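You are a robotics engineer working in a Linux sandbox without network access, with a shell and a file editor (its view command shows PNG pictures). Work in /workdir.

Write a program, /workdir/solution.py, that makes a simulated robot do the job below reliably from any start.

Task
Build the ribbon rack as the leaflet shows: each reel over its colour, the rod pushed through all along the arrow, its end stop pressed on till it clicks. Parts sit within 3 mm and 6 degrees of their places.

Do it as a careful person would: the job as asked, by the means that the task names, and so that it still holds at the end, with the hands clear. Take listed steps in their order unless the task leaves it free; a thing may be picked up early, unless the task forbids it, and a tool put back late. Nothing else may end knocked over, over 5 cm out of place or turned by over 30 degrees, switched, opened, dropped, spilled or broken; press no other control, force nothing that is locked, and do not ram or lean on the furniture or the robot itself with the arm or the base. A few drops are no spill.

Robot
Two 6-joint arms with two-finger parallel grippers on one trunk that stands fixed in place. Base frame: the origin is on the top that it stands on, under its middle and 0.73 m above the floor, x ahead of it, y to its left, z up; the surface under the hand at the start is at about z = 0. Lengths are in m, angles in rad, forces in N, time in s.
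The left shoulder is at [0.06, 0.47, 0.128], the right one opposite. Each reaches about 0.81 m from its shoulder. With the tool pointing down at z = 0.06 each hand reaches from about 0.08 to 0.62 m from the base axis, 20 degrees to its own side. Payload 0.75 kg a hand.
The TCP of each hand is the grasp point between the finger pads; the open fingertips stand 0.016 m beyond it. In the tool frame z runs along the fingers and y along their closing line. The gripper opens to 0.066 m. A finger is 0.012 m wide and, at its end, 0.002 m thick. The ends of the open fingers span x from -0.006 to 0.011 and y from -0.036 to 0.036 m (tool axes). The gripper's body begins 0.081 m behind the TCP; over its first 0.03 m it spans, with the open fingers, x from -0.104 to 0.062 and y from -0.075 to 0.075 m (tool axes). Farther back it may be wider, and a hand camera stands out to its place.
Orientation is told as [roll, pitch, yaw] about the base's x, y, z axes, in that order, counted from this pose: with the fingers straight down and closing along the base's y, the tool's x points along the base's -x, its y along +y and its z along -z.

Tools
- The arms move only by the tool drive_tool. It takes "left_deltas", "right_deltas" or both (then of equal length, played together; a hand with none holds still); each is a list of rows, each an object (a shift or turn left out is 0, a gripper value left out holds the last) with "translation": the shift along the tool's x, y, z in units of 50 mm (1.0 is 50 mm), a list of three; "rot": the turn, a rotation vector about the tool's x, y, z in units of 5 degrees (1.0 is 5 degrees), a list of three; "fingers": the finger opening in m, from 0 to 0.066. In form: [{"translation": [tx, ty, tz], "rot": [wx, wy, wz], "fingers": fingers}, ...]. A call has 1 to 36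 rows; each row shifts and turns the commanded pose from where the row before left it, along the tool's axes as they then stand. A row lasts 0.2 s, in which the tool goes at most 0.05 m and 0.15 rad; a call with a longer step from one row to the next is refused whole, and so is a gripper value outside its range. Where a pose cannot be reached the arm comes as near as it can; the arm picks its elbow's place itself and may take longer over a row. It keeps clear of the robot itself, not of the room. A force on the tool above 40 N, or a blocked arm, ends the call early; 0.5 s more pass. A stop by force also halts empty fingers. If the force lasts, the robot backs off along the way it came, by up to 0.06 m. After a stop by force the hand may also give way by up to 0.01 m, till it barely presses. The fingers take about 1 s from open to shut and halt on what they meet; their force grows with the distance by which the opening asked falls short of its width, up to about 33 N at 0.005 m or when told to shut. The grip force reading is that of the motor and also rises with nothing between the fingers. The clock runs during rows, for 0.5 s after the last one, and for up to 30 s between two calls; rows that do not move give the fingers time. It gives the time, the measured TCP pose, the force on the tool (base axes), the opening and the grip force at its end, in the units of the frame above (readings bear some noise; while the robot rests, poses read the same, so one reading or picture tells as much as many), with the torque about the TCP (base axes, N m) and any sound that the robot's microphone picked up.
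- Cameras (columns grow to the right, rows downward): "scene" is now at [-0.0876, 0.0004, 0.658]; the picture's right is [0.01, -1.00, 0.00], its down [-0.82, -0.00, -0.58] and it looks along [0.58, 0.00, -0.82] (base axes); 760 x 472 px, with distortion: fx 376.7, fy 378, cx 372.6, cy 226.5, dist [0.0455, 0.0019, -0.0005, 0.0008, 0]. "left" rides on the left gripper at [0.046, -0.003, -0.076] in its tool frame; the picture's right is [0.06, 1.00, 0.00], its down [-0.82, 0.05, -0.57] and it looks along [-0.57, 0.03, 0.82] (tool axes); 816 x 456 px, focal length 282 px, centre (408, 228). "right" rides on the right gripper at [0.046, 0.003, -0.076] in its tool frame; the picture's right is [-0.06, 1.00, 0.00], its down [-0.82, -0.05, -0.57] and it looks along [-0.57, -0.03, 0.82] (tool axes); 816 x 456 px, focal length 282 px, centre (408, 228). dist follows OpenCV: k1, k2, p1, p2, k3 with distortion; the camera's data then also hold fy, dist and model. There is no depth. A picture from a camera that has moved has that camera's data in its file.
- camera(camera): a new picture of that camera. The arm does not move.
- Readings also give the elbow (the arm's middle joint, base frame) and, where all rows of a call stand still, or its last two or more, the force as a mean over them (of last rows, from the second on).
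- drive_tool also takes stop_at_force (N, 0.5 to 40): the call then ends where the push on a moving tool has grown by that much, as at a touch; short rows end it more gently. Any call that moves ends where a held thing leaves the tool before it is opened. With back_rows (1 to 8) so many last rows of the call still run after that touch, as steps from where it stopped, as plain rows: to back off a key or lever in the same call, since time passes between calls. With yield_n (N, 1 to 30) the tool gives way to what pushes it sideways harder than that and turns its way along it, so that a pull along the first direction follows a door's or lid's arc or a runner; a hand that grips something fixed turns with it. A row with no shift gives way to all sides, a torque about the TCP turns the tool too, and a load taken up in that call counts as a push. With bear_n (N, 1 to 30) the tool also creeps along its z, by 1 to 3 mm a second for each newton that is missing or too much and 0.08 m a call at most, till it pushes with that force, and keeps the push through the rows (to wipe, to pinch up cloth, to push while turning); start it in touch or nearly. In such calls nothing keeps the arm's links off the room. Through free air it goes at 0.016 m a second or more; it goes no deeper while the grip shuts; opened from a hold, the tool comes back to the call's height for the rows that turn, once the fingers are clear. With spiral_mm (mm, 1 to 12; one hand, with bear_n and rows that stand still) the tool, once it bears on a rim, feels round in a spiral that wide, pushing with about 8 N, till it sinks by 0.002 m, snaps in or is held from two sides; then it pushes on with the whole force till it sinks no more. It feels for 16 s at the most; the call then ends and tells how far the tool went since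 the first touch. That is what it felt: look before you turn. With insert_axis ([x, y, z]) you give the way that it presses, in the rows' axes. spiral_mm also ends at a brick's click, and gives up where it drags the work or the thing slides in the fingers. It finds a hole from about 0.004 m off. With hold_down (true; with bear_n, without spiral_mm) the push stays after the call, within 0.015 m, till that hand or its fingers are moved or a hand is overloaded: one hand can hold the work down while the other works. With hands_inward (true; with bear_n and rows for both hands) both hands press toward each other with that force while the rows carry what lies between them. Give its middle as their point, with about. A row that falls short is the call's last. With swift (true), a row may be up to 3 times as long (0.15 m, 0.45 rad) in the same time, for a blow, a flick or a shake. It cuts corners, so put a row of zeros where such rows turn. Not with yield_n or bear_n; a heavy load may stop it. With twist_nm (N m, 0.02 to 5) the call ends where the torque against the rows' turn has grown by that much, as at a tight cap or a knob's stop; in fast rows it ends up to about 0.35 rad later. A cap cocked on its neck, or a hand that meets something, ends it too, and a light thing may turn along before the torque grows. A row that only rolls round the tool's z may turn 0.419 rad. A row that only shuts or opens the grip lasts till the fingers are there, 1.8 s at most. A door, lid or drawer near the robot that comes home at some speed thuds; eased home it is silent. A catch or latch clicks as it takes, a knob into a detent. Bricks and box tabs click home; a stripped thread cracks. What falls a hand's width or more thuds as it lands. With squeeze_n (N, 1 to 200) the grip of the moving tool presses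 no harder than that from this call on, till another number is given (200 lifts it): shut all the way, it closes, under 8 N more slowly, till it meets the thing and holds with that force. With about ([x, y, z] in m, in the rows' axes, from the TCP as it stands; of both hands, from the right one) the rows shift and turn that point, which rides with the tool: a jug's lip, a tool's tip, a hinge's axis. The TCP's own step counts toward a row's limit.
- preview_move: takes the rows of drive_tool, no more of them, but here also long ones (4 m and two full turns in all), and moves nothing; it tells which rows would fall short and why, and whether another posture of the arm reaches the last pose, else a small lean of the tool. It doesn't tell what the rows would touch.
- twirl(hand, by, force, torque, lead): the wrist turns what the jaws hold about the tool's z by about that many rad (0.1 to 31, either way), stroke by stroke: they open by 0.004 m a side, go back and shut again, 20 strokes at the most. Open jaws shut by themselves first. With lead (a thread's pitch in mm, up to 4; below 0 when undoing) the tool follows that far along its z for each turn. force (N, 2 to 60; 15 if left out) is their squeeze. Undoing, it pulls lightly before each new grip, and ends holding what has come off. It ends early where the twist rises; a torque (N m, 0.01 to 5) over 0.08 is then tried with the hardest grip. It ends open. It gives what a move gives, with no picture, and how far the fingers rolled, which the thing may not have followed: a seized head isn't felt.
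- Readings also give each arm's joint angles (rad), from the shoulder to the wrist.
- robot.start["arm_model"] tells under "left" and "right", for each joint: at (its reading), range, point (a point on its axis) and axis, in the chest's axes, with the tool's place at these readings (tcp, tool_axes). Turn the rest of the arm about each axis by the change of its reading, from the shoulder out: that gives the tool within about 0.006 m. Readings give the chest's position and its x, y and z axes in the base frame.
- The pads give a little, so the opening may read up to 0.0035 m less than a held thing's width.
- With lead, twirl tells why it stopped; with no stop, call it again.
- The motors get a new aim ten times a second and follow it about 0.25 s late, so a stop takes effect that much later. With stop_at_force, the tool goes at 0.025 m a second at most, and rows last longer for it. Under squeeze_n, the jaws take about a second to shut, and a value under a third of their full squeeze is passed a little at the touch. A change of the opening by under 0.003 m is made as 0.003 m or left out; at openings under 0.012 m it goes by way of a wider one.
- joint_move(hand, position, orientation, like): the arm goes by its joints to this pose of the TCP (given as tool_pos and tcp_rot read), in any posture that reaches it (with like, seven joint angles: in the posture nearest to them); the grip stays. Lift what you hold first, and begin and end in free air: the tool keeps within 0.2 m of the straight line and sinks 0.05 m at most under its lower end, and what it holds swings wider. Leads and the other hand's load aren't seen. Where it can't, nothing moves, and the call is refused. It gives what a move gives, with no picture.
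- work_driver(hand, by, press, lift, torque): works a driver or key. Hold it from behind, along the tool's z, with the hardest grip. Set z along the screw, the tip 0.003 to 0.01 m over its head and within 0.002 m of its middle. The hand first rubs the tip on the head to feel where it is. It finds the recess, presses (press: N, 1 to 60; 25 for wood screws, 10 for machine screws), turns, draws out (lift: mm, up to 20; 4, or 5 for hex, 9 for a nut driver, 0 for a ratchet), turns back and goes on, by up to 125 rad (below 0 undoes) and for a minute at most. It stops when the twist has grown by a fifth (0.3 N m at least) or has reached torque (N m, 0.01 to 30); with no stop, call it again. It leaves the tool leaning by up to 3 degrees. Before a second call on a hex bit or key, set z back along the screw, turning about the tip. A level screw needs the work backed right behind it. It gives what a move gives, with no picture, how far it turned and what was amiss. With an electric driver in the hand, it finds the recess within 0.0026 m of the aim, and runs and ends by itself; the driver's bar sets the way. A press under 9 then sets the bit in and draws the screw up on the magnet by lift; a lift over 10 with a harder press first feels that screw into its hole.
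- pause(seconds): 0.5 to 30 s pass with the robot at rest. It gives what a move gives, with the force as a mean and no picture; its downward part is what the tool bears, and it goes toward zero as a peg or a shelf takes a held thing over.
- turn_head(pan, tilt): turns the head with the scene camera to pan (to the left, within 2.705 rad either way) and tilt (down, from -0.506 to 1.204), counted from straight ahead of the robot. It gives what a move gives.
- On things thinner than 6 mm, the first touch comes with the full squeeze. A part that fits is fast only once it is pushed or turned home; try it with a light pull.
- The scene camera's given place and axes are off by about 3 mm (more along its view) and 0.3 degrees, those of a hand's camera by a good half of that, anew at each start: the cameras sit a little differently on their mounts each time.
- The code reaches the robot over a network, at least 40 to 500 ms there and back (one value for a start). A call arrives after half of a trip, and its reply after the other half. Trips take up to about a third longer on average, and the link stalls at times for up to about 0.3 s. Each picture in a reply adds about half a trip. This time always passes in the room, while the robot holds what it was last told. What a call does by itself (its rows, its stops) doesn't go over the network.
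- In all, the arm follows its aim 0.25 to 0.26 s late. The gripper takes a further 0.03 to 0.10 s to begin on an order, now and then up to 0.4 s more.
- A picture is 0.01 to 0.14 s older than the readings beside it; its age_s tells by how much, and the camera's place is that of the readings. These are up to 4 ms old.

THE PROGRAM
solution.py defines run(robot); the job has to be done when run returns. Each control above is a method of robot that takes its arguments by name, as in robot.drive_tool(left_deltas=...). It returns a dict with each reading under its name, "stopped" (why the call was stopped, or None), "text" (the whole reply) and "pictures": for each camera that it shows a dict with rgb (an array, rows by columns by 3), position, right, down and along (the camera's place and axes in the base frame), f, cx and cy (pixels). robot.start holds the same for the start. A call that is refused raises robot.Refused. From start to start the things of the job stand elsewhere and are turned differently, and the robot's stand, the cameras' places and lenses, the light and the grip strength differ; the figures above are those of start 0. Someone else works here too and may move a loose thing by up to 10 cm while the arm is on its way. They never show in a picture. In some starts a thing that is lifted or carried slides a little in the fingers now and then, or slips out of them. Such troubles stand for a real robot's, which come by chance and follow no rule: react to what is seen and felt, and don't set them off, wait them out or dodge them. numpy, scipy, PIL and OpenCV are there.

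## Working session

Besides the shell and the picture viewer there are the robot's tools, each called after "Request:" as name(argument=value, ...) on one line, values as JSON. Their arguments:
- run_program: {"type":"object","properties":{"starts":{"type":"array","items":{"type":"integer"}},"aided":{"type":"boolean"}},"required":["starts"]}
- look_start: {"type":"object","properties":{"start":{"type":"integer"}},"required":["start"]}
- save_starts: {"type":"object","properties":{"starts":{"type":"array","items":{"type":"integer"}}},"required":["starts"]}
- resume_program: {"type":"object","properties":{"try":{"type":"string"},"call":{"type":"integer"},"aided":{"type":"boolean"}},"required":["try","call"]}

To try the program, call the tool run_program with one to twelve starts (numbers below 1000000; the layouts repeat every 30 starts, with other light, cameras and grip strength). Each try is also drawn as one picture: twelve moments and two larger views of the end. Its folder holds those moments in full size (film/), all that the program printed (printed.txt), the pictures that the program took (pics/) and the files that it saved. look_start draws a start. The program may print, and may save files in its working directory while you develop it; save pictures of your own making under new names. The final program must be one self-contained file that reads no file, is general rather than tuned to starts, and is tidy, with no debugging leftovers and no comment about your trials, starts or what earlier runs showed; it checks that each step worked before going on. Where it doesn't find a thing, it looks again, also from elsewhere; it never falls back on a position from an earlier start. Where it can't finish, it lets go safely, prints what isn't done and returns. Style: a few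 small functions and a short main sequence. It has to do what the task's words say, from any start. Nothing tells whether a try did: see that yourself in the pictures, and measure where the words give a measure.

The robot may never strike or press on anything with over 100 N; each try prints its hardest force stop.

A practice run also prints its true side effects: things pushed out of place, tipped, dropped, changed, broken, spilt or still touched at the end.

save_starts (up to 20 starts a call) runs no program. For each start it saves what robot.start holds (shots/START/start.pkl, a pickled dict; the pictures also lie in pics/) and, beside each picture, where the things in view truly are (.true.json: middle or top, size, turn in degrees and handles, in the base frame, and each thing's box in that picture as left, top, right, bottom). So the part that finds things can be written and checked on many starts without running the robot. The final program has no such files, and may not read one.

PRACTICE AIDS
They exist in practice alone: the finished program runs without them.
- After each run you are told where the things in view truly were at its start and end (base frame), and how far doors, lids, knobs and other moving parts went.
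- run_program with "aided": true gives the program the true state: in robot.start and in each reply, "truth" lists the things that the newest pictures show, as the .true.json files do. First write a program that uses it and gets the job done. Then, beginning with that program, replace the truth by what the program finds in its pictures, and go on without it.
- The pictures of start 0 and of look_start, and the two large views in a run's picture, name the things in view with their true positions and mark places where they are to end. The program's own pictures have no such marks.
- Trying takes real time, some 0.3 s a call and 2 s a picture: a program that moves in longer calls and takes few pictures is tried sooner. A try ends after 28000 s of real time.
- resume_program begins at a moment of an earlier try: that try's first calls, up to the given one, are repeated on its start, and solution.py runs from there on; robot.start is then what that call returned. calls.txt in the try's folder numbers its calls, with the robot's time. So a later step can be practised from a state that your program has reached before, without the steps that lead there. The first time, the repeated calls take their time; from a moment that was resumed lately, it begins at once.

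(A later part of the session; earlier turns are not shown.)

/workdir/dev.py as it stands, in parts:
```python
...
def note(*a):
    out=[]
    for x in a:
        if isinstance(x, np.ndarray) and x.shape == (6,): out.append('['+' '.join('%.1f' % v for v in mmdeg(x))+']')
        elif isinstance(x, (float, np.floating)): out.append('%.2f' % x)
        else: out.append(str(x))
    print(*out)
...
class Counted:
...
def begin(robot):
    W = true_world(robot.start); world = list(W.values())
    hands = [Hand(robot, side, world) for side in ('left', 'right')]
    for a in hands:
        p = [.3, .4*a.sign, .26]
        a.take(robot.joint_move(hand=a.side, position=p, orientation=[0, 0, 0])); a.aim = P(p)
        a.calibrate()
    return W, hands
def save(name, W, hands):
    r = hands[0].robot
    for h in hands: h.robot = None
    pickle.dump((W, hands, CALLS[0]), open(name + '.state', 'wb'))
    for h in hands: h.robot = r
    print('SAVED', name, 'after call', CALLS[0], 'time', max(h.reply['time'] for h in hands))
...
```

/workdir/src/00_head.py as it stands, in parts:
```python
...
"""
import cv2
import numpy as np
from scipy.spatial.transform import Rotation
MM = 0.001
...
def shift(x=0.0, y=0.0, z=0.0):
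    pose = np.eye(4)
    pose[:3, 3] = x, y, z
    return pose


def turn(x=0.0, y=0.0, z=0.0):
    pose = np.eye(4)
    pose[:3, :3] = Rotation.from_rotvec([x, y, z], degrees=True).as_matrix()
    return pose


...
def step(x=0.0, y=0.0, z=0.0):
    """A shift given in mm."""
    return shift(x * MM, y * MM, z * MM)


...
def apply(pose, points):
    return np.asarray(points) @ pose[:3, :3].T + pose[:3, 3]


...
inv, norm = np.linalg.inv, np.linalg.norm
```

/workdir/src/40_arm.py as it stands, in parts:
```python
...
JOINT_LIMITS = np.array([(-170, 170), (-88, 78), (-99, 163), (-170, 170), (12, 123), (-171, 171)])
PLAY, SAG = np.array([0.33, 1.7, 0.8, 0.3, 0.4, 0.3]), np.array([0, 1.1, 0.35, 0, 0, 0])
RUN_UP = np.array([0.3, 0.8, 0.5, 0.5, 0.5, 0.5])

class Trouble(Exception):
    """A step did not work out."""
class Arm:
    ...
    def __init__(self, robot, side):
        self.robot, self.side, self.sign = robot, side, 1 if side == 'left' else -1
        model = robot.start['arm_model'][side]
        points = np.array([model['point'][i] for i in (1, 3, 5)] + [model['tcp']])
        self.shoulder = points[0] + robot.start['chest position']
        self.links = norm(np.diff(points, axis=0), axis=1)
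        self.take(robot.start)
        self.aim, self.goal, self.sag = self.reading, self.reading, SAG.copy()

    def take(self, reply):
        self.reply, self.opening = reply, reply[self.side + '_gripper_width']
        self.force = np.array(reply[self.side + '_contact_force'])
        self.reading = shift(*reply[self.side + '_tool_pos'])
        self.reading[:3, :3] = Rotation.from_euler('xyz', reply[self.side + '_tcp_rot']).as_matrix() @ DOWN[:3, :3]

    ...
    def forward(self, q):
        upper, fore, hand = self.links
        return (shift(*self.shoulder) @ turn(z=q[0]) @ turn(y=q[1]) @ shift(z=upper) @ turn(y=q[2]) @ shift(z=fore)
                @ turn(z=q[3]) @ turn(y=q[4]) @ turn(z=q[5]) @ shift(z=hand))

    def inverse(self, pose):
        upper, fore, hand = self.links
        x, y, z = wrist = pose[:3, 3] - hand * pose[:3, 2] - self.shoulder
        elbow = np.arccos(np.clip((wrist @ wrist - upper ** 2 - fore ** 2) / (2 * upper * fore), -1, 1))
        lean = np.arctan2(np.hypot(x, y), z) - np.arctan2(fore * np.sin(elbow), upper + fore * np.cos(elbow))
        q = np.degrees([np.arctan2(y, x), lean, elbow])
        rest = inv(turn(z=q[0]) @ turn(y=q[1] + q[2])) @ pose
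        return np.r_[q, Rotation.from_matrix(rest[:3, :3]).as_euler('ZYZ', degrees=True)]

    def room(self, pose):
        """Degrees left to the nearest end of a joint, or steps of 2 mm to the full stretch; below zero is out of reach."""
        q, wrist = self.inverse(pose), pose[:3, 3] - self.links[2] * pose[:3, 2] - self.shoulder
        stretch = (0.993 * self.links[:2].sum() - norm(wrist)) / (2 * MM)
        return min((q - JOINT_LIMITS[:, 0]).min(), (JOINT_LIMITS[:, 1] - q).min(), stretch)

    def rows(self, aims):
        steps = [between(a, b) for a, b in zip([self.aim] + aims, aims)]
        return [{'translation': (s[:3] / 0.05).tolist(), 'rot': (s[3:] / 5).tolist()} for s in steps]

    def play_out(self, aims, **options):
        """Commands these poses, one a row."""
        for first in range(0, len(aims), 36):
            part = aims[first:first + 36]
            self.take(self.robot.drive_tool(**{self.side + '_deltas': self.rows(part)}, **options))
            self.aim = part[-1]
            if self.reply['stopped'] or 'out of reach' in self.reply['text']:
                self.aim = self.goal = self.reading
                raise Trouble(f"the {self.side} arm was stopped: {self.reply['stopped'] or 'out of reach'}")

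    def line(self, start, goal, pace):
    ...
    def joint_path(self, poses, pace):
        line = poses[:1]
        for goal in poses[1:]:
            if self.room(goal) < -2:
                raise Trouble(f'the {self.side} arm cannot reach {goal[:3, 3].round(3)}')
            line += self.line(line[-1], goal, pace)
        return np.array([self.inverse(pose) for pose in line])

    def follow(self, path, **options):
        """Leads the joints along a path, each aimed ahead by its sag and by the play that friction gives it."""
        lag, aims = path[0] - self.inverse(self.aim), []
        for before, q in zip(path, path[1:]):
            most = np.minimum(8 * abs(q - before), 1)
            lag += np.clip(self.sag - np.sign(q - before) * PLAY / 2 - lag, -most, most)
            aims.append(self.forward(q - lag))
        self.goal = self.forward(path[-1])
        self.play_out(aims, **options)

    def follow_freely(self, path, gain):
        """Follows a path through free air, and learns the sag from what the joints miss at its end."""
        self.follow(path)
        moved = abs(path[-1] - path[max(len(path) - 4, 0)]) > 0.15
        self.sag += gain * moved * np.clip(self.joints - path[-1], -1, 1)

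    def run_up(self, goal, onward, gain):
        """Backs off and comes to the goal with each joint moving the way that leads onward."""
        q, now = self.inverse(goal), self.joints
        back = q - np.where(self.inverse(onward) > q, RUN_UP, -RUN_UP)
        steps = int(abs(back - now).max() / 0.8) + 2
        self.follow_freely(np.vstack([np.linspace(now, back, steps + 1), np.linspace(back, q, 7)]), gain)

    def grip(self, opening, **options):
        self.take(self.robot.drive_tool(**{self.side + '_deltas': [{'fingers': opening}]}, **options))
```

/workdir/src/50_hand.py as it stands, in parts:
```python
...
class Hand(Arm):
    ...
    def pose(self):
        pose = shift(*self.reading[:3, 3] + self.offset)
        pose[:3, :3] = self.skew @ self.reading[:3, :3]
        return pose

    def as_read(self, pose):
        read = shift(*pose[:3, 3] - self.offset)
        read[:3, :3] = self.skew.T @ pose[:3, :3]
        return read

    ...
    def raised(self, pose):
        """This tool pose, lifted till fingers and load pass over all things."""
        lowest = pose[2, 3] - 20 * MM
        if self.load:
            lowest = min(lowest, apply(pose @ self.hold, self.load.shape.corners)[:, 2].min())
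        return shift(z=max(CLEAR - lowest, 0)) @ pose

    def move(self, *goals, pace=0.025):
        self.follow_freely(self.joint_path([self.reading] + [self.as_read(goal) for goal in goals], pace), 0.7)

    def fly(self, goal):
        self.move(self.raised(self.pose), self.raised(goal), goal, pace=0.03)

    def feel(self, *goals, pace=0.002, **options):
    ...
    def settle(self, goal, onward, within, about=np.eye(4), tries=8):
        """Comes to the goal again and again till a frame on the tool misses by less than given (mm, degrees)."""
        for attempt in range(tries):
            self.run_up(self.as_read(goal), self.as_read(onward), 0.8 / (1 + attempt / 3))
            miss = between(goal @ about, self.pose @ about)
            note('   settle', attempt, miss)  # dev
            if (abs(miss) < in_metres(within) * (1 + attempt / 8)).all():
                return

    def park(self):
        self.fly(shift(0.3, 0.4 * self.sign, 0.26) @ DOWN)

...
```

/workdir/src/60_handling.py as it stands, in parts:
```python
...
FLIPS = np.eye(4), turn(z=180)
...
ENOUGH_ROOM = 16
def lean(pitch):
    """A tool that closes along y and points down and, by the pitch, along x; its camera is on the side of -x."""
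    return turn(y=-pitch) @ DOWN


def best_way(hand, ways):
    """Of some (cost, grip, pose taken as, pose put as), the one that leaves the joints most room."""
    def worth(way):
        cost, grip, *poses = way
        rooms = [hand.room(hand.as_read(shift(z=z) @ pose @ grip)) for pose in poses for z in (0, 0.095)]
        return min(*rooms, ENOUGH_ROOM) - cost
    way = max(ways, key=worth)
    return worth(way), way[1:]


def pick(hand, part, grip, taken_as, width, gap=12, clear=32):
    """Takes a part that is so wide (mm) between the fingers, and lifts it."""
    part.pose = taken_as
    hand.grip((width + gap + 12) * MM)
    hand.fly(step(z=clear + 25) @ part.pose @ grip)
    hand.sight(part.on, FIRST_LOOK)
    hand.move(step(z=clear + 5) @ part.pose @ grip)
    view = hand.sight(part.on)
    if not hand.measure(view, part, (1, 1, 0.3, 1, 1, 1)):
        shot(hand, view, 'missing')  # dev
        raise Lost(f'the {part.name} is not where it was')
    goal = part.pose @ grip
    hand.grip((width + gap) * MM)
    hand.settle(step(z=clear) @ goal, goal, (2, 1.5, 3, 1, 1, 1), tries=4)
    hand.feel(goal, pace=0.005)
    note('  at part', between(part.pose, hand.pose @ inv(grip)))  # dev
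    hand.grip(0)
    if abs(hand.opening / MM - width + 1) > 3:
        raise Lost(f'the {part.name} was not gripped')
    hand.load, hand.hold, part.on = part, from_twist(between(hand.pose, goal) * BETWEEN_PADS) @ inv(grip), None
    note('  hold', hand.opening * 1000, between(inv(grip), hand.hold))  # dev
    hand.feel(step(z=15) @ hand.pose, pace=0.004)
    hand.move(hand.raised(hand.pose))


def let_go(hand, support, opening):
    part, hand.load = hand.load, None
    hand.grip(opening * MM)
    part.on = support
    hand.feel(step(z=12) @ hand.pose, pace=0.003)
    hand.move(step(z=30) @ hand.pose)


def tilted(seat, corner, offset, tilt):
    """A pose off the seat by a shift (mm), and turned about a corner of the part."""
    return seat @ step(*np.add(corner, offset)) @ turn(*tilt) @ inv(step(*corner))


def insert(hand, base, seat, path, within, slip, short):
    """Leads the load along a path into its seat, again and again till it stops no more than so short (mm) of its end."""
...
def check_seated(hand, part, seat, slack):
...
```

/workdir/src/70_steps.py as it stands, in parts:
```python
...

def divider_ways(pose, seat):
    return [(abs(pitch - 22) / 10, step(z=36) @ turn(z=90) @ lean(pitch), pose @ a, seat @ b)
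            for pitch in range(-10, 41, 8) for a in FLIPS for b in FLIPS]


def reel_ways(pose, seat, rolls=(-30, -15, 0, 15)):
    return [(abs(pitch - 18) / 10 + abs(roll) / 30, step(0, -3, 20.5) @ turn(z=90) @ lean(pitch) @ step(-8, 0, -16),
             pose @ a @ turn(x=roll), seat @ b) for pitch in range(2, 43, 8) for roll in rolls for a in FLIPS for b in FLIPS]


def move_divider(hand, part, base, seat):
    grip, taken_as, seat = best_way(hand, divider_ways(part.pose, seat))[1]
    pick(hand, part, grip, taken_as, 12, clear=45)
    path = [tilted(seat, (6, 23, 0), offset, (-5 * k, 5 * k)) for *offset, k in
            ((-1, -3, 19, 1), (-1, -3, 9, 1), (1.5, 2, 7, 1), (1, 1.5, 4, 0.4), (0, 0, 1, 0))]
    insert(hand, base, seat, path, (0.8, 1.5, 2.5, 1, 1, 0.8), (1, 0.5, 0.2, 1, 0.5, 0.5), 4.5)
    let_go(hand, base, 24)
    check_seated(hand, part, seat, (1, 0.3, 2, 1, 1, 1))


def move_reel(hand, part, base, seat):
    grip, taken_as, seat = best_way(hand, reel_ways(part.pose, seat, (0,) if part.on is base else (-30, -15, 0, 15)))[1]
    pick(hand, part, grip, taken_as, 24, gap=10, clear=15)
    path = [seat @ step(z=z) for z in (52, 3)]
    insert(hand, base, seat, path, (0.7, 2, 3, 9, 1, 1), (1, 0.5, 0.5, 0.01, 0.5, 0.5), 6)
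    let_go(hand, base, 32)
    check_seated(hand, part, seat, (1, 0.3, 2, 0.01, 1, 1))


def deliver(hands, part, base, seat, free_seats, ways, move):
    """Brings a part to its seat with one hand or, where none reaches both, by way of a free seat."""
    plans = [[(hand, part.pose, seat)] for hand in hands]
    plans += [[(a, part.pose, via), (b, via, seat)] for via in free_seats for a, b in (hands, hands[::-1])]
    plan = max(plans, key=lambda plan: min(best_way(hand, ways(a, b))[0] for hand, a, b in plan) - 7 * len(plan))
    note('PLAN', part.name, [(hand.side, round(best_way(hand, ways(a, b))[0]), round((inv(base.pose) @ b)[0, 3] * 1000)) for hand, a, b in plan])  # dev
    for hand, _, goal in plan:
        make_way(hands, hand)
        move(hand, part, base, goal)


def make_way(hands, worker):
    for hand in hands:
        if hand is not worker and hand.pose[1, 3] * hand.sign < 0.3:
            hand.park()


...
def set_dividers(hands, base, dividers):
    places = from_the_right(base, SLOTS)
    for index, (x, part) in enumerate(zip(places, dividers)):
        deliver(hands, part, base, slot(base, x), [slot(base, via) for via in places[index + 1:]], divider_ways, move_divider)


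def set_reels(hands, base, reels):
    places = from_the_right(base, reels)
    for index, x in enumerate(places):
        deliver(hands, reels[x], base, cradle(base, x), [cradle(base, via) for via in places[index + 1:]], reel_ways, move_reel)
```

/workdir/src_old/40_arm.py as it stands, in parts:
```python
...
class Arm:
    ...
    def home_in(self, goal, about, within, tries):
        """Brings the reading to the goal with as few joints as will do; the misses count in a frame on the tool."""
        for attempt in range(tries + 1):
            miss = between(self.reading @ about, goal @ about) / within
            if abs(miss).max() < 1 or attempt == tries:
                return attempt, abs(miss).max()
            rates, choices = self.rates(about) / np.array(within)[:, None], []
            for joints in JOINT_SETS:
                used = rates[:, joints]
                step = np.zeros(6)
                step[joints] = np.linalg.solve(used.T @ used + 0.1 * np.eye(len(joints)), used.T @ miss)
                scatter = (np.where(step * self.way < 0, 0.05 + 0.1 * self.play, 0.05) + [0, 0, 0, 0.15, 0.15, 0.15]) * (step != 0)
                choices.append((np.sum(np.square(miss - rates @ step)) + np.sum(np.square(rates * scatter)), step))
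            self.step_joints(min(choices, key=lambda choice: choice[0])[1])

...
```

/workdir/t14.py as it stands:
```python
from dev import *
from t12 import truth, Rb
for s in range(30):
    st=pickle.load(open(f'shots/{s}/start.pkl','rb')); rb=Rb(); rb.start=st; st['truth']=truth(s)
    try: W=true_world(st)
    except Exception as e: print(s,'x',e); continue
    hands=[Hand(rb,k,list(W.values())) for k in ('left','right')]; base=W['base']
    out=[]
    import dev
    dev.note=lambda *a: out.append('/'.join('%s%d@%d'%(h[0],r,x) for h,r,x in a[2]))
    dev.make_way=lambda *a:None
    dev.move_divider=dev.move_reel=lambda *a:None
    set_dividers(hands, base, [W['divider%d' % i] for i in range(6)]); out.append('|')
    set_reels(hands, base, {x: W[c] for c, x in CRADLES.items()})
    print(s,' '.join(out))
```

View /workdir/v/a.png

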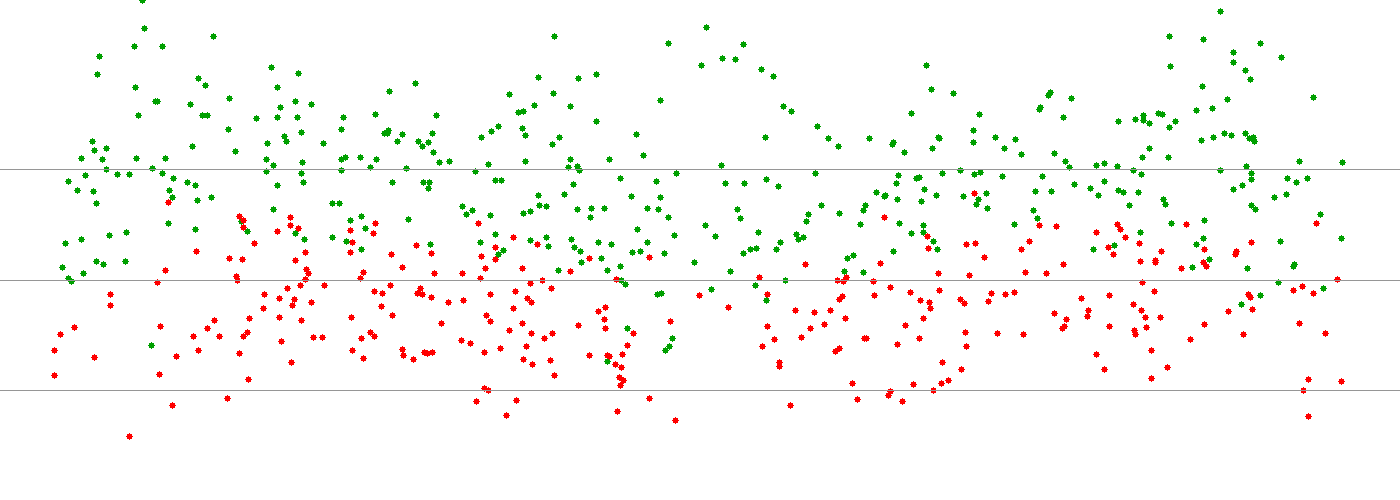

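```bash
cd /workdir; python - <<'E'
s=open('src/00_head.py').read()
s=s.replace("Rotation.from_rotvec([x, y, z], degrees=True).as_matrix()","cv2.Rodrigues(np.radians([x, y, z]))[0]")
open('src/00_head.py','w').write(s)
s=open('src/40_arm.py').read()
s=s.replace("PLAY, SAG = np.array([0.33, 1.7, 0.8, 0.3, 0.4, 0.3]), np.array([0, 1.1, 0.35, 0, 0, 0])\n",
"""PLAY = np.array([(0.35, 0.5, 0.9, 0.35, 0.45, 0.4), (0, 2.5, 0.3, 0, 0, 0)])  # degrees, and more for each metre of reach
SAG = np.array([(0, -0.4, 0.5, 0, 0, 0), (0, 2.9, -0.3, 0, 0, 0)])
HAND_CORNERS = np.array([(x, y, -60) for x in (-20, 20) for y in (-52, 52)] + [(-63, 0, -160), (0, 0, 0)]) * MM
""")
s=s.replace("SAG.copy()","np.zeros(6)")
s=s.replace("""        return np.r_[q, Rotation.from_matrix(rest[:3, :3]).as_euler('ZYZ', degrees=True)]
""","""        angles = np.arctan2(rest[1, 2], rest[0, 2]), np.arccos(min(rest[2, 2], 1)), np.arctan2(rest[2, 1], -rest[2, 0])
        return np.concatenate([q, np.degrees(angles)])
""").replace("rest = inv(turn(z=q[0]) @ turn(y=q[1] + q[2])) @ pose","rest = (turn(z=q[0]) @ turn(y=q[1] + q[2])).T @ pose")
s=s.replace("""    def rows(self, aims):""",'''    def clearance(self, pose):
        """Steps of 2 mm between the hand and the foot of its arm or the trunk."""
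        corners = apply(pose, HAND_CORNERS)
        to_foot = norm(corners[:, :2] - self.shoulder[:2], axis=1) - 0.15 + 0.32 * corners[:, 2]
        return min(to_foot.min(), norm(corners[:, :2], axis=1).min() - 0.08) / (2 * MM)

    def reaches(self, pose):
        """Asks the robot whether it can come down to this pose, and go a little nearer to its shoulder."""
        inward = (self.shoulder - pose[:3, 3]) * (1, 1, 0)
        line = self.line(self.aim, step(z=100) @ pose, 1)
        aims = [line[len(line) // 2], line[-1], shift(*4 * MM * inward / norm(inward)) @ pose]
        return 'fall short' not in self.robot.preview_move(**{self.side + '_deltas': self.rows(aims)})['text']

    def rows(self, aims):''')
s=s.replace("""            most = np.minimum(8 * abs(q - before), 1)
            lag += np.clip(self.sag - np.sign(q - before) * PLAY / 2 - lag, -most, most)
""","""            most = np.minimum(8 * abs(q - before), 1)
            reach = 1, norm(self.forward(q)[:2, 3] - self.shoulder[:2])
            lag += np.clip(self.sag + reach @ (SAG - np.sign(q - before) * PLAY / 2) - lag, -most, most)
""")
i=s.index("    def follow_freely"); j=s.index("    def run_up")
s=s[:i]+s[j:]
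s=s.replace('''"""Backs off and comes to the goal with each joint moving the way that leads onward."""''','''"""Backs off, comes to the goal with each joint moving the way that leads onward, and learns from the miss."""''')
s=s.replace("""        self.follow_freely(np.vstack([np.linspace(now, back, steps + 1), np.linspace(back, q, 7)]), gain)
""","""        self.follow(np.vstack([np.linspace(now, back, steps + 1), np.linspace(back, q, 7)]))
        self.sag += gain * np.clip(self.joints - q, -0.6, 0.6)
""")
s=s.replace("""{self.reply['stopped'] or 'out of reach'}")""","""{self.reply['stopped'] or 'out of reach'}")""")
s=s.replace("""                self.aim = self.goal = self.reading
""","""                self.aim = self.goal = self.reading
                note(self.reply['text'][:300])  # dev
""")
open('src/40_arm.py','w').write(s)
s=open('src/50_hand.py').read()
s=s.replace("self.follow_freely(self.joint_path([self.reading] + [self.as_read(goal) for goal in goals], pace), 0.7)","self.follow(self.joint_path([self.reading] + [self.as_read(goal) for goal in goals], pace))")
s=s.replace("0.8 / (1 + attempt / 3)","0.7 / (1 + attempt / 4)")
s=s.replace("""        self.move(self.raised(self.pose), self.raised(goal), goal, pace=0.03)""","""        self.move(self.raised(self.pose), self.raised(goal), goal, pace=0.03)
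        self.sag *= 0.5""")
open('src/50_hand.py','w').write(s)
s=open('src/60_handling.py').read()
i=s.index("def best_way"); j=s.index("def pick(")
s=s[:i]+'''Way = namedtuple('Way', 'cost grip width taken_as put_as')


def worth(hand, way):
    """The least room that a way of moving a part leaves the arm, less the way's own cost."""
    poses = [hand.as_read(shift(z=z) @ pose @ way.grip) for pose in (way.taken_as, way.put_as) for z in (0, 0.095)]
    return min(*map(hand.room, poses), *map(hand.clearance, poses), ENOUGH_ROOM) - way.cost


def best_way(hand, ways):
    for way in sorted(ways, key=lambda way: -worth(hand, way))[:20]:
        if all(hand.reaches(hand.as_read(pose @ way.grip)) for pose in (way.taken_as, way.put_as)):
            note(' WAY', hand.side, worth(hand, way), way.cost, way.width, hand.inverse(way.taken_as @ way.grip).round().tolist(), hand.inverse(way.put_as @ way.grip).round().tolist())  # dev
            return way
        note(' refused', worth(hand, way))  # dev
    raise Trouble(f'the {hand.side} arm finds no way to reach a part and its place')


'''+s[j:]
s=s.replace('''def pick(hand, part, grip, taken_as, width, gap=12, clear=32):
    """Takes a part that is so wide (mm) between the fingers, and lifts it."""
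    part.pose = taken_as
    hand.grip((width + gap + 12) * MM)''','''def pick(hand, part, way, gap=12, clear=32):
    """Comes down on a part from so far (mm) above its grip, takes it and lifts it."""
    part.pose, grip, width = way.taken_as, way.grip, way.width
    hand.grip(min(width + gap + 16, 66) * MM)''')
open('src/60_handling.py','w').write(s)
s=open('src/00_head.py').read()
s=s.replace("import cv2\n","from collections import namedtuple\n\nimport cv2\n")
open('src/00_head.py','w').write(s)
s=open('src/70_steps.py').read()
i=s.index("def divider_ways"); j=s.index("def make_way")
s=s[:i]+'''def divider_ways(pose, seat):
    grips = [(abs(pitch - 20) / 10, step(z=36) @ turn(z=90) @ lean(pitch), 12) for pitch in range(-30, 41, 10)]
    grips += [(9 + abs(pitch - 20) / 10, step(z=36) @ lean(pitch), 46) for pitch in (-30, 20, 35)]
    return [Way(*grip, pose @ a, seat @ b) for grip in grips for a in FLIPS for b in FLIPS]


def reel_ways(pose, seat):
    in_tray = pose[2, 3] < (DECK + 20) * MM
    return [Way(abs(pitch - 18) / 10 + abs(roll) / 30, step(0, -3, 20.5) @ turn(z=90) @ lean(pitch) @ step(-8, 0, -16), 24,
                pose @ a @ turn(x=roll), seat @ b)
            for pitch in range(2, 43, 8) for roll in ((-30, -15, 0) if in_tray else (0,)) for a in FLIPS for b in FLIPS]


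def move_divider(hand, part, base, seat):
    way = best_way(hand, divider_ways(part.pose, seat))
    pick(hand, part, way, clear=45)
    path = [tilted(way.put_as, (6, 23, 0), offset, (-5 * k, 5 * k)) for *offset, k in
            ((-1, -3, 21, 1), (-1, -3, 9, 1), (1.5, 2, 7, 1), (1, 1.5, 4, 0.4), (0, 0, 1, 0))]
    insert(hand, base, way.put_as, path, (0.8, 1.5, 3.5, 1, 1, 0.8), (1, 0.5, 0.2, 1, 0.5, 0.5), 4.5)
    let_go(hand, base, way.width + 12)
    check_seated(hand, part, way.put_as, (1, 0.3, 2, 1, 1, 1))


def move_reel(hand, part, base, seat):
    way = best_way(hand, reel_ways(part.pose, seat))
    pick(hand, part, way, gap=10, clear=15)
    path = [way.put_as @ step(z=z) for z in (52, 3)]
    insert(hand, base, way.put_as, path, (0.7, 2, 3, 9, 1, 1), (1, 0.5, 0.5, 0.01, 0.5, 0.5), 6)
    let_go(hand, base, 32)
    check_seated(hand, part, way.put_as, (1, 0.3, 2, 0.01, 1, 1))


def deliver(hands, part, base, seat, free_seats, ways, move):
    """Brings a part to its seat with one hand or, where none reaches both, by way of a free seat."""
    def value(plan):
        return min(max(worth(hand, way) for way in ways(a, b)) for hand, a, b in plan) - 7 * len(plan)
    plans = [[(hand, part.pose, seat)] for hand in hands]
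    first, second = sorted(hands, key=lambda hand: norm(hand.shoulder - part.pose[:3, 3]))
    plan = max(plans + [[(first, part.pose, via), (second, via, seat)] for via in free_seats], key=value)
    note('PLAN', part.name, [(hand.side, round(max(worth(hand, way) for way in ways(a, b))), round((inv(base.pose) @ b)[0, 3] * 1000)) for hand, a, b in plan])  # dev
    for hand, _, goal in plan:
        make_way(hands, hand)
        move(hand, part, base, goal)


'''+s[j:]
open('src/70_steps.py','w').write(s)
E
time python t14.py
cat > solution.py <<'E'
import sys; sys.path.insert(0,'/workdir')
from dev import *
def run(robot):
    robot = Counted(robot); t0 = time.time()
    W, hands = begin(robot); base = W['base']
    robot.camera(camera='scene')
    try:
        set_dividers(hands, base, [W['divider%d' % i] for i in range(6)])
        save('dividers', W, hands)
        set_reels(hands, base, {x: W[c] for c, x in CRADLES.items()})
        for h in hands: h.park()
        save('reels', W, hands)
    except Trouble as e: print('TROUBLE', e)
    print('real', time.time()-t0)
E
```

```text
0 l15@20/r16@100 l14@60 l15@20 l16@-20 l13@-60 l5@-100 | l9@80 l14@40 l15@0 l16@-40 l16@-80
1 l16@-60/r15@100 l16@-60/r15@60 l16@-60/r15@20 l13@-20 l16@-60 l15@-100 | l14@-40/r15@80 l14@-40/r15@40 l14@-40/r15@0 l13@-40 l16@-80
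2 l16@-20/r16@100 l16@-20/r16@60 l15@20 l16@-20 l16@-60 l15@-100 | l15@0/r16@80 l10@40 l15@0 l16@-40 l16@-80
3 l14@20/r16@100 l14@20/r16@60 l14@20 l14@-20 l11@-60 l15@-100 | l13@0/r15@80 l6@40 l14@0 l14@-40 l14@-80
4 r7@100 l14@-60/r15@60 l14@-60/r15@20 l14@-60/r15@-20 l11@-60 l16@-100 | l14@-80/r14@80 l14@-80/r14@40 l14@-80/r14@0 l14@-80/r14@-40 l14@-80
5 l10@100 l14@60 l15@20 l16@-20 l16@-60 l16@-100 | l13@80 l14@40 l15@0 l15@-40 l16@-80
6 l16@-60/r16@100 l16@-60/r16@60 l16@-60/r16@20 l14@-20 l16@-60 l15@-100 | l14@-40/r15@80 l14@-40/r15@40 l9@0 l14@-40 l16@-80
7 r13@100 l15@-60/r15@60 l15@-60/r15@20 l15@-60/r15@-20 l15@-60 l16@-100 | l15@-80/r14@80 l15@-80/r14@40 l15@-80/r14@0 l9@-40 l15@-80
8 l16@-60/r15@100 l16@-60/r15@60 l16@-60/r15@20 l14@-20 l16@-60 l15@-100 | l14@-40/r14@80 l14@-40/r14@40 l14@-40/r14@0 l14@-40 l16@-80
9 l14@-20/r16@100 l14@-20/r16@60 l14@-20/r16@20 l14@-20 l15@-60 l16@-100 | l14@-40/r14@80 l14@-40/r14@40 l9@0 l14@-40 l15@-80
10 l14@100 l15@60 l16@20 l16@-20 l12@-60 l-7@-100 | l14@80 l15@40 l16@0 l16@-40 l16@-80
11 l14@-20/r15@100 l14@-20/r15@60 l14@-20/r15@20 l14@-20 l14@-60 l-4@-100 | l14@-40/r10@80 l14@-40/r10@40 l9@0 l14@-40 l15@-80
12 l16@60/r16@-100 l16@60/r16@-60 l16@60/r16@-20 l13@20 l16@60 l2@100 | l16@80/r14@-80 l16@80/r14@-40 l16@80/r14@0 l14@40 l16@80
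13 l16@-20/r16@100 l16@-20/r16@60 l16@-20/r16@20 l16@-20 l13@-60 l-1@-100 | l15@-40/r14@80 l15@-40/r14@40 l12@0 l15@-40 l16@-80
14 l11@60/r16@-100 l16@60/r16@-60 l16@60/r16@-20 l16@60/r16@20 l16@60 l1@100 | l16@80/r16@-80 l16@80/r16@-40 l16@80/r16@0 l10@40 l16@80
15 l16@-20/r16@100 l16@-20/r16@60 l15@-60/r15@20 l12@-20 l13@-60 l12@-100 | l16@-40/r15@80 l16@-40/r15@40 l16@-40/r15@0 l16@-40 l16@-80
16 l16@-60/r15@100 l16@-60/r15@60 l9@20 l15@-20 l16@-60 l13@-100 | l14@-40/r14@80 l14@-40/r14@40 l14@0 l14@-40 l15@-80
17 l16@-60/r16@100 l16@-60/r16@60 l16@-60/r16@20 l10@-20 l16@-60 l15@-100 | l15@-80/r14@80 l15@-80/r14@40 l15@-80/r14@0 l13@-40 l15@-80
18 l15@-60/r16@100 l15@-60/r16@60 l15@-60/r16@20 l15@-60/r16@-20 l15@-60 l14@-100 | l14@-80/r14@80 l14@-80/r14@40 l14@-80/r14@0 l12@-40 l14@-80
19 l14@20/r16@100 l14@20/r16@60 l14@20 l15@-20 l4@-60 l-15@-100 | l13@0/r14@80 l13@0/r14@40 l13@0 l15@-40 l16@-80
20 l14@20/r15@100 l14@20/r15@60 l14@20 l16@-20 l15@-60 l7@-100 | l14@0/r14@80 l8@40 l14@0 l16@-40 l16@-80
21 l16@-60/r16@100 l16@-60/r16@60 l16@-60/r16@20 l14@-20 l16@-60 l16@-100 | l14@-40/r15@80 l14@-40/r15@40 l14@-40/r15@0 l14@-40 l16@-80
22 l16@-60/r15@100 l16@-60/r15@60 l16@-60/r15@20 l14@-20 l16@-60 l15@-100 | l14@-40/r15@80 l14@-40/r15@40 l14@-40/r15@0 l14@-40 l16@-80
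23 r13@100 l14@60 l16@20 l16@-20 l16@-60 l16@-100 | l15@0/r14@80 l14@40 l15@0 l16@-40 l16@-80
24 l16@-20/r16@100 l16@-20/r16@60 l15@20 l16@-20 l15@-60 l9@-100 | l16@-40/r16@80 l16@-40/r16@40 l14@0 l16@-40 l16@-80
25 l15@-20/r15@100 l15@-20/r15@60 l14@20 l15@-20 l14@-60 l15@-100 | l14@0/r15@80 l14@0/r15@40 l14@0 l14@-40 l15@-80
26 r14@100 l14@-20/r16@60 l14@-20/r16@20 l14@-20 l15@-60 l13@-100 | l13@-40/r14@80 l13@-40/r14@40 l14@-40/r14@0 l13@-40 l15@-80
27 l16@-20/r15@100 l16@-20/r15@60 l14@20 l16@-20 l16@-60 l7@-100 | l14@0/r15@80 l14@0/r15@40 l14@0 l16@-40 l16@-80
28 l16@-60/r15@100 l16@-60/r15@60 l16@-60/r15@20 l12@-20 l14@-60 l14@-100 | l14@-40/r14@80 l14@-40/r14@40 l14@-40/r14@0 l14@-40 l16@-80
29 r12@100 l16@-60/r16@60 l16@-60/r16@20 l12@-20 l11@-60 l-9@-100 | l15@-80/r14@80 l15@-80/r14@40 l15@-80/r14@0 l13@-40 l15@-80
real	1m31.162s
user	1m27.880s
sys	0m0.308s
```

```bash
cd /workdir; cp solution.py full.py; cat > solution.py <<'E'
import sys; sys.path.insert(0,'/workdir')
from dev import *
def run(robot):
    W, hands = begin(robot); L = hands[0]; d = W['divider5']
    print(d.pose[:3,3], norm(d.pose[:2,3]-L.shoulder[:2]))
    for opening in (.066, .024):
      L.grip(opening)
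      for h in (36, 55):
        for yaw in (90, -90, 0, 180):
            out = []
            for pitch in range(-45, 46, 15):
                g = d.pose @ step(z=h) @ turn(z=yaw) @ lean(pitch)
                if L.room(g) < 0: out.append('   -      '); continue
                line = L.line(L.aim, step(z=100) @ g, 1)
                t = robot.preview_move(left_deltas=L.rows([line[len(line)//2], line[-1], g]))['text']
                import re; m = re.findall(r'short by ([\d.]+)', t)
                out.append('%3d,%3d %2s' % (L.room(g), L.clearance(g), 'ok' if not m else int(float(m[-1])*1000)))
            print(opening, h, '%4d' % yaw, '|'.join(out))
E
```

```text
(no output)
```

Request:
run_program(starts=[19,29,10], aided=true)

```text
start 19: the program ran to its end; ended at 11 s after 94 calls; force stops 0; side effects: none; picture: runs/025_start19/film.png
truly, at the start (base frame, m): rack base middle [0.394, -0.017, 0.021], turned -97.0 degrees; divider middle [0.131, 0.359, 0.037], turned -63.0 degrees; divider middle [0.151, 0.32, 0.037], turned -63.0 degrees; divider middle [0.171, 0.281, 0.037], turned -63.0 degrees; divider middle [0.191, 0.242, 0.037], turned -63.0 degrees; divider middle [0.211, 0.203, 0.037], turned -63.0 degrees; divider middle [0.232, 0.164, 0.037], turned -63.0 degrees; red ribbon reel middle [0.382, 0.307, 0.034], turned -9.0 degrees; yellow ribbon reel middle [0.409, 0.47, 0.034], turned -9.0 degrees; green ribbon reel middle [0.373, 0.253, 0.034], turned -9.0 degrees; blue ribbon reel middle [0.391, 0.361, 0.034], turned -9.0 degrees; purple ribbon reel middle [0.4, 0.416, 0.034], turned -9.0 degrees; reel rod middle [0.177, -0.313, 0.025], turned 16.0 degrees; guide bar middle [0.38, -0.305, 0.005], turned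 -62.0 degrees; brass inch scale middle [0.247, -0.038, 0.019], turned -69.0 degrees; black end stop middle [0.225, -0.298, 0.016], turned -164.0 degrees
truly, at the end (base frame, m): rack base middle [0.394, -0.017, 0.021], turned -97.0 degrees; divider middle [0.131, 0.359, 0.037], turned -63.0 degrees; divider middle [0.151, 0.32, 0.037], turned -63.0 degrees; divider middle [0.171, 0.281, 0.037], turned -63.0 degrees; divider middle [0.191, 0.242, 0.037], turned -63.0 degrees; divider middle [0.211, 0.203, 0.037], turned -63.0 degrees; divider middle [0.232, 0.164, 0.037], turned -63.0 degrees; red ribbon reel middle [0.382, 0.307, 0.034], turned -9.0 degrees; yellow ribbon reel middle [0.409, 0.47, 0.034], turned -9.0 degrees; green ribbon reel middle [0.373, 0.253, 0.034], turned -9.0 degrees; blue ribbon reel middle [0.391, 0.361, 0.034], turned -9.0 degrees; purple ribbon reel middle [0.4, 0.416, 0.034], turned -9.0 degrees; reel rod middle [0.177, -0.313, 0.025], turned 16.0 degrees; guide bar middle [0.38, -0.305, 0.005], turned -62.0 degrees; brass inch scale middle [0.247, -0.038, 0.019], turned -69.0 degrees; black end stop middle [0.225, -0.298, 0.016], turned -164.0 degrees
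calibrate 0.69 [-0.4 1.1 0.2 -0.0 0.0 -0.1]
calibrate 0.88 [0.8 1.9 -0.4 -0.1 0.0 -0.1]
[0.131 0.359 0.006] 0.13166465036149988
0.066 36   90  23,-14 58| 20,-16 61| 17,-18 61| 16,-18 61| 16,-18 62| 17,-18 64| 15,-18 62
0.066 36  -90  20,-18 58| 17,-18 60| 16,-18 58| 16,-18 60| 17,-18 60| 20,-16 63| 13,-14 59
0.066 36    0  37, -2 ok| 31, -2 ok| 23, -2 ok| 16, -2 ok|  8, -7 16|  0,-15 44|   -      
0.066 36  180    -      |  0,-45 98|  1,-30 67|   -      |   -      |   -      |   -      
0.066 55   90  24,-11 40| 21,-13 42| 20,-15 43| 18,-15 42| 18,-15 44| 19,-15 45| 18,-15 44
0.066 55  -90  21,-15 36| 19,-15 39| 18,-15 40| 18,-15 39| 20,-15 41| 21,-13 42| 16,-11 40
0.066 55    0  36,  0 ok| 32,  0 ok| 26,  0 ok| 18,  0 ok| 11, -4 ok|  4,-12 25|   -      
0.066 55  180    -      |  4,-41 81|  0,-27 49|   -      |   -      |   -      |   -      
0.024 36   90  23,-14 51| 20,-16 45| 17,-18 44| 16,-18 41| 16,-18 46| 17,-18 45| 15,-18 47
0.024 36  -90  20,-18 46| 17,-18 45| 16,-18 43| 16,-18 44| 17,-18 47| 20,-16 49| 13,-14 50
0.024 36    0  37, -2 ok| 31, -2 ok| 23, -2 ok| 16, -2 ok|  8, -7 26|  0,-15 44|   -      
0.024 36  180    -      |  0,-45 98|  1,-30 67|   -      |   -      |   -      |   -      
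0.024 55   90  24,-11 32| 21,-13 28| 20,-15 27| 18,-15 24| 18,-15 25| 19,-15 28| 18,-15 28
0.024 55  -90  21,-15 27| 19,-15 25| 18,-15 24| 18,-15 24| 20,-15 27| 21,-13 30| 16,-11 31
0.024 55    0  36,  0 ok| 32,  0 ok| 26,  0 ok| 18,  0 ok| 11, -4  8|  4,-12 25|   -      
0.024 55  180    -      |  4,-41 81|  0,-27 49|   -      |   -      |   -      |   -

start 29: the program ran to its end; ended at 33 s after 86 calls; force stops 0; side effects: none; picture: runs/025_start29/film.png
truly, at the start (base frame, m): rack base middle [0.359, -0.062, 0.021], turned -88.0 degrees; divider middle [0.099, 0.328, 0.037], turned -73.0 degrees; divider middle [0.111, 0.286, 0.037], turned -73.0 degrees; divider middle [0.124, 0.244, 0.037], turned -73.0 degrees; divider middle [0.137, 0.202, 0.037], turned -73.0 degrees; divider middle [0.15, 0.16, 0.037], turned -73.0 degrees; divider middle [0.163, 0.118, 0.037], turned -73.0 degrees; red ribbon reel middle [0.367, 0.247, 0.034], turned -20.0 degrees; yellow ribbon reel middle [0.424, 0.402, 0.034], turned -20.0 degrees; green ribbon reel middle [0.348, 0.195, 0.034], turned -20.0 degrees; blue ribbon reel middle [0.386, 0.298, 0.034], turned -20.0 degrees; purple ribbon reel middle [0.405, 0.35, 0.034], turned -20.0 degrees; reel rod middle [0.182, -0.381, 0.025], turned 0.0 degrees; guide bar middle [0.415, -0.377, 0.005], turned 95.0 degrees; brass inch scale middle [0.219, -0.04, 0.019], turned -82.0 degrees; black end stop middle [0.233, -0.38, 0.016], turned 180.0 degrees
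truly, at the end (base frame, m): rack base middle [0.359, -0.062, 0.021], turned -88.0 degrees; divider middle [0.099, 0.328, 0.037], turned -73.0 degrees; divider middle [0.111, 0.286, 0.037], turned -73.0 degrees; divider middle [0.124, 0.244, 0.037], turned -73.0 degrees; divider middle [0.137, 0.202, 0.037], turned -73.0 degrees; divider middle [0.15, 0.16, 0.037], turned -73.0 degrees; divider middle [0.163, 0.118, 0.037], turned -73.0 degrees; red ribbon reel middle [0.367, 0.247, 0.034], turned -20.0 degrees; yellow ribbon reel middle [0.424, 0.402, 0.034], turned -20.0 degrees; green ribbon reel middle [0.348, 0.195, 0.034], turned -20.0 degrees; blue ribbon reel middle [0.386, 0.298, 0.034], turned -20.0 degrees; purple ribbon reel middle [0.405, 0.35, 0.034], turned -20.0 degrees; reel rod middle [0.182, -0.381, 0.025], turned 0.0 degrees; guide bar middle [0.415, -0.377, 0.005], turned 95.0 degrees; brass inch scale middle [0.219, -0.04, 0.019], turned -82.0 degrees; black end stop middle [0.233, -0.38, 0.016], turned 180.0 degrees
calibrate 0.71 [0.8 0.4 -0.5 -0.0 0.0 0.1]
calibrate 0.81 [0.9 -1.0 1.1 0.1 -0.0 -0.1]
[0.099 0.328 0.006] 0.14691215146964554
0.066 36   90  23,-10 47| 20,-10 44| 19,-10 40| 18,-10 42| 19,-10 46| 21,-10 48| 15, -9 53
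0.066 36  -90  24, -9 50| 21,-10 47| 19,-10 42| 18,-10 39| 19,-10 43| 20,-10 45| 16,-10 48
0.066 36    0  39,  5 ok| 34,  5 ok| 26,  5 ok| 18,  5 ok| 10,  0 ok|  1, -6 36|   -      
0.066 36  180    -      |   -      |   -      |   -      |   -      |   -      |   -      
0.066 55   90  24, -7 28| 22, -7 23| 21, -7 22| 21, -7 24| 21, -7 27| 23, -7 30| 18, -6 34
0.066 55  -90  25, -6 30| 23, -7 27| 21, -7 24| 21, -7 20| 21, -7 24| 22, -7 26| 19, -7 30
0.066 55    0  35,  8 ok| 35,  8 ok| 28,  8 ok| 21,  8 ok| 13,  4 ok|  5, -3 17|   -      
0.066 55  180    -      |   -      |   -      |   -      |   -      |   -      |   -      
0.024 36   90  23,-10  5| 20,-10 ok| 19,-10 ok| 18,-10 ok| 19,-10 ok| 21,-10 ok| 15, -9  9
0.024 36  -90  24, -9  9| 21,-10 ok| 19,-10 ok| 18,-10 ok| 19,-10 ok| 20,-10  5| 16,-10  6
0.024 36    0  39,  5 ok| 34,  5 ok| 26,  5 ok| 18,  5 ok| 10,  0 ok|  1, -6 36|   -      
0.024 36  180    -      |   -      |   -      |   -      |   -      |   -      |   -      
0.024 55   90  24, -7 ok| 22, -7 ok| 21, -7 ok| 21, -7 ok| 21, -7 ok| 23, -7 ok| 18, -6 ok
0.024 55  -90  25, -6 ok| 23, -7 ok| 21, -7 ok| 21, -7 ok| 21, -7 ok| 22, -7 ok| 19, -7 ok
0.024 55    0  35,  8 ok| 35,  8 ok| 28,  8 ok| 21,  8 ok| 13,  4 ok|  5, -3 17|   -      
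0.024 55  180    -      |   -      |   -      |   -      |   -      |   -      |   -

start 10: the program ran to its end; ended at 24 s after 102 calls; force stops 0; side effects: none; picture: runs/025_start10/film.png
truly, at the start (base frame, m): rack base middle [0.345, 0.006, 0.021], turned -113.0 degrees; divider middle [0.116, 0.336, 0.037], turned -84.0 degrees; divider middle [0.12, 0.293, 0.037], turned -84.0 degrees; divider middle [0.125, 0.249, 0.037], turned -84.0 degrees; divider middle [0.129, 0.205, 0.037], turned -84.0 degrees; divider middle [0.133, 0.161, 0.037], turned -84.0 degrees; divider middle [0.138, 0.118, 0.037], turned -84.0 degrees; red ribbon reel middle [0.4, 0.314, 0.034], turned 30.0 degrees; yellow ribbon reel middle [0.317, 0.456, 0.034], turned 30.0 degrees; green ribbon reel middle [0.427, 0.266, 0.034], turned 30.0 degrees; blue ribbon reel middle [0.372, 0.361, 0.034], turned 30.0 degrees; purple ribbon reel middle [0.344, 0.409, 0.034], turned 30.0 degrees; reel rod middle [0.243, -0.315, 0.025], turned -8.0 degrees; guide bar middle [0.491, -0.363, 0.005], turned -73.0 degrees; brass inch scale middle [0.157, -0.046, 0.019], turned -89.0 degrees; black end stop middle [0.294, -0.32, 0.016], turned 172.0 degrees
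truly, at the end (base frame, m): rack base middle [0.345, 0.006, 0.021], turned -113.0 degrees; divider middle [0.116, 0.336, 0.037], turned -84.0 degrees; divider middle [0.12, 0.293, 0.037], turned -84.0 degrees; divider middle [0.125, 0.249, 0.037], turned -84.0 degrees; divider middle [0.129, 0.205, 0.037], turned -84.0 degrees; divider middle [0.133, 0.161, 0.037], turned -84.0 degrees; divider middle [0.138, 0.118, 0.037], turned -84.0 degrees; red ribbon reel middle [0.4, 0.314, 0.034], turned 30.0 degrees; yellow ribbon reel middle [0.317, 0.456, 0.034], turned 30.0 degrees; green ribbon reel middle [0.427, 0.266, 0.034], turned 30.0 degrees; blue ribbon reel middle [0.372, 0.361, 0.034], turned 30.0 degrees; purple ribbon reel middle [0.344, 0.409, 0.034], turned 30.0 degrees; reel rod middle [0.243, -0.315, 0.025], turned -8.0 degrees; guide bar middle [0.491, -0.363, 0.005], turned -73.0 degrees; brass inch scale middle [0.157, -0.046, 0.019], turned -89.0 degrees; black end stop middle [0.294, -0.32, 0.016], turned 172.0 degrees
calibrate 0.80 [0.1 -0.6 1.9 0.0 0.0 0.0]
calibrate 0.87 [-1.0 -2.7 -0.2 0.2 -0.1 -0.2]
[0.116 0.336 0.006] 0.14468587428527704
0.066 36   90  28, -3 51| 24, -7 51| 21,-10 51| 18,-14 51| 16,-16 53| 16,-18 55| 17,-19 58
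0.066 36  -90  17,-19 50| 16,-18 50| 16,-16 51| 18,-14 50| 21,-10 51| 22, -7 53| 12, -3 55
0.066 36    0  39,  4 ok| 33,  4 ok| 26,  4 ok| 18,  0 ok| 10, -7 15|  2,-15 34|   -      
0.066 36  180    -      |  2,-29 76| 10,-18 46|  7,  0 ok|  1,  4 ok|   -      |   -      
0.066 55   90  29,  0 32| 26, -4 30| 23, -7 30| 20,-11 29| 19,-13 37| 18,-15 36| 18,-16 37
0.066 55  -90  18,-16 33| 18,-15 33| 19,-13 35| 20,-11 32| 23, -7 35| 24, -4 34| 14,  0 36
0.066 55    0  35,  7 ok| 34,  7 ok| 27,  7 ok| 20,  3 ok| 13, -4 ok|  5,-12 14|   -      
0.066 55  180    -      |  5,-26 58| 13,-15 28|  7,  3 ok|  1,  7 ok|   -      |   -      
0.024 36   90  28, -3 ok| 24, -7 ok| 21,-10  4| 18,-14 ok| 16,-16 16| 16,-18 26| 17,-19 37
0.024 36  -90  17,-19 39| 16,-18 28| 16,-16 14| 18,-14  4| 21,-10 ok| 22, -7 ok| 12, -3 ok
0.024 36    0  39,  4 ok| 33,  4 ok| 26,  4 ok| 18,  0 ok| 10, -7 12|  2,-15 34|   -      
0.024 36  180    -      |  2,-29 76| 10,-18 46|  7,  0 ok|  1,  4 ok|   -      |   -      
0.024 55   90  29,  0 ok| 26, -4 ok| 23, -7 ok| 20,-11 ok| 19,-13 ok| 18,-15  8| 18,-16 19
0.024 55  -90  18,-16 20| 18,-15  9| 19,-13 ok| 20,-11 ok| 23, -7 ok| 24, -4 ok| 14,  0 ok
0.024 55    0  35,  7 ok| 34,  7 ok| 27,  7 ok| 20,  3 ok| 13, -4 ok|  5,-12 14|   -      
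0.024 55  180    -      |  5,-26 58| 13,-15 28|  7,  3 ok|  1,  7 ok|   -      |   -
```

```bash
cd /workdir; python - <<'E'
s=open('src/40_arm.py').read()
s=s.replace(" + [(-63, 0, -160), (0, 0, 0)])"," + [(-63, 0, -160)])")
s=s.replace("""    def grip(self, opening, **options):
        self.take(self.robot.drive_tool(**{self.side + '_deltas': [{'fingers': opening}]}, **options))
""","""    def grip(self, opening, **options):
        \"\"\"Sets the fingers' opening in mm.\"\"\"
        if opening == 0 or abs(opening * MM - self.opening) > 2 * MM:
            self.take(self.robot.drive_tool(**{self.side + '_deltas': [{'fingers': min(opening, 66) * MM}]}, **options))
""")
open('src/40_arm.py','w').write(s)
s=open('src/60_handling.py').read()
s=s.replace("""[:20]:
        if all(""","""[:20]:
        hand.grip(way.width + 16)
        if all(""")
s=s.replace("    hand.grip(min(width + gap + 16, 66) * MM)\n","    hand.grip(width + 24)\n").replace("hand.grip((width + gap) * MM)","hand.grip(width + gap)").replace("hand.grip(opening * MM)","hand.grip(opening)")
open('src/60_handling.py','w').write(s)
s=open('src/70_steps.py').read()
s=s.replace("[(9 + abs(pitch - 20) / 10, step(z=36) @ lean(pitch), 46) for pitch in (-30, 20, 35)]","[(9, step(z=36) @ lean(pitch), 46) for pitch in (-25, -10, 10, 25)]")
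open('src/70_steps.py','w').write(s)
E
cp full.py solution.py
```

```text
(no output)
```

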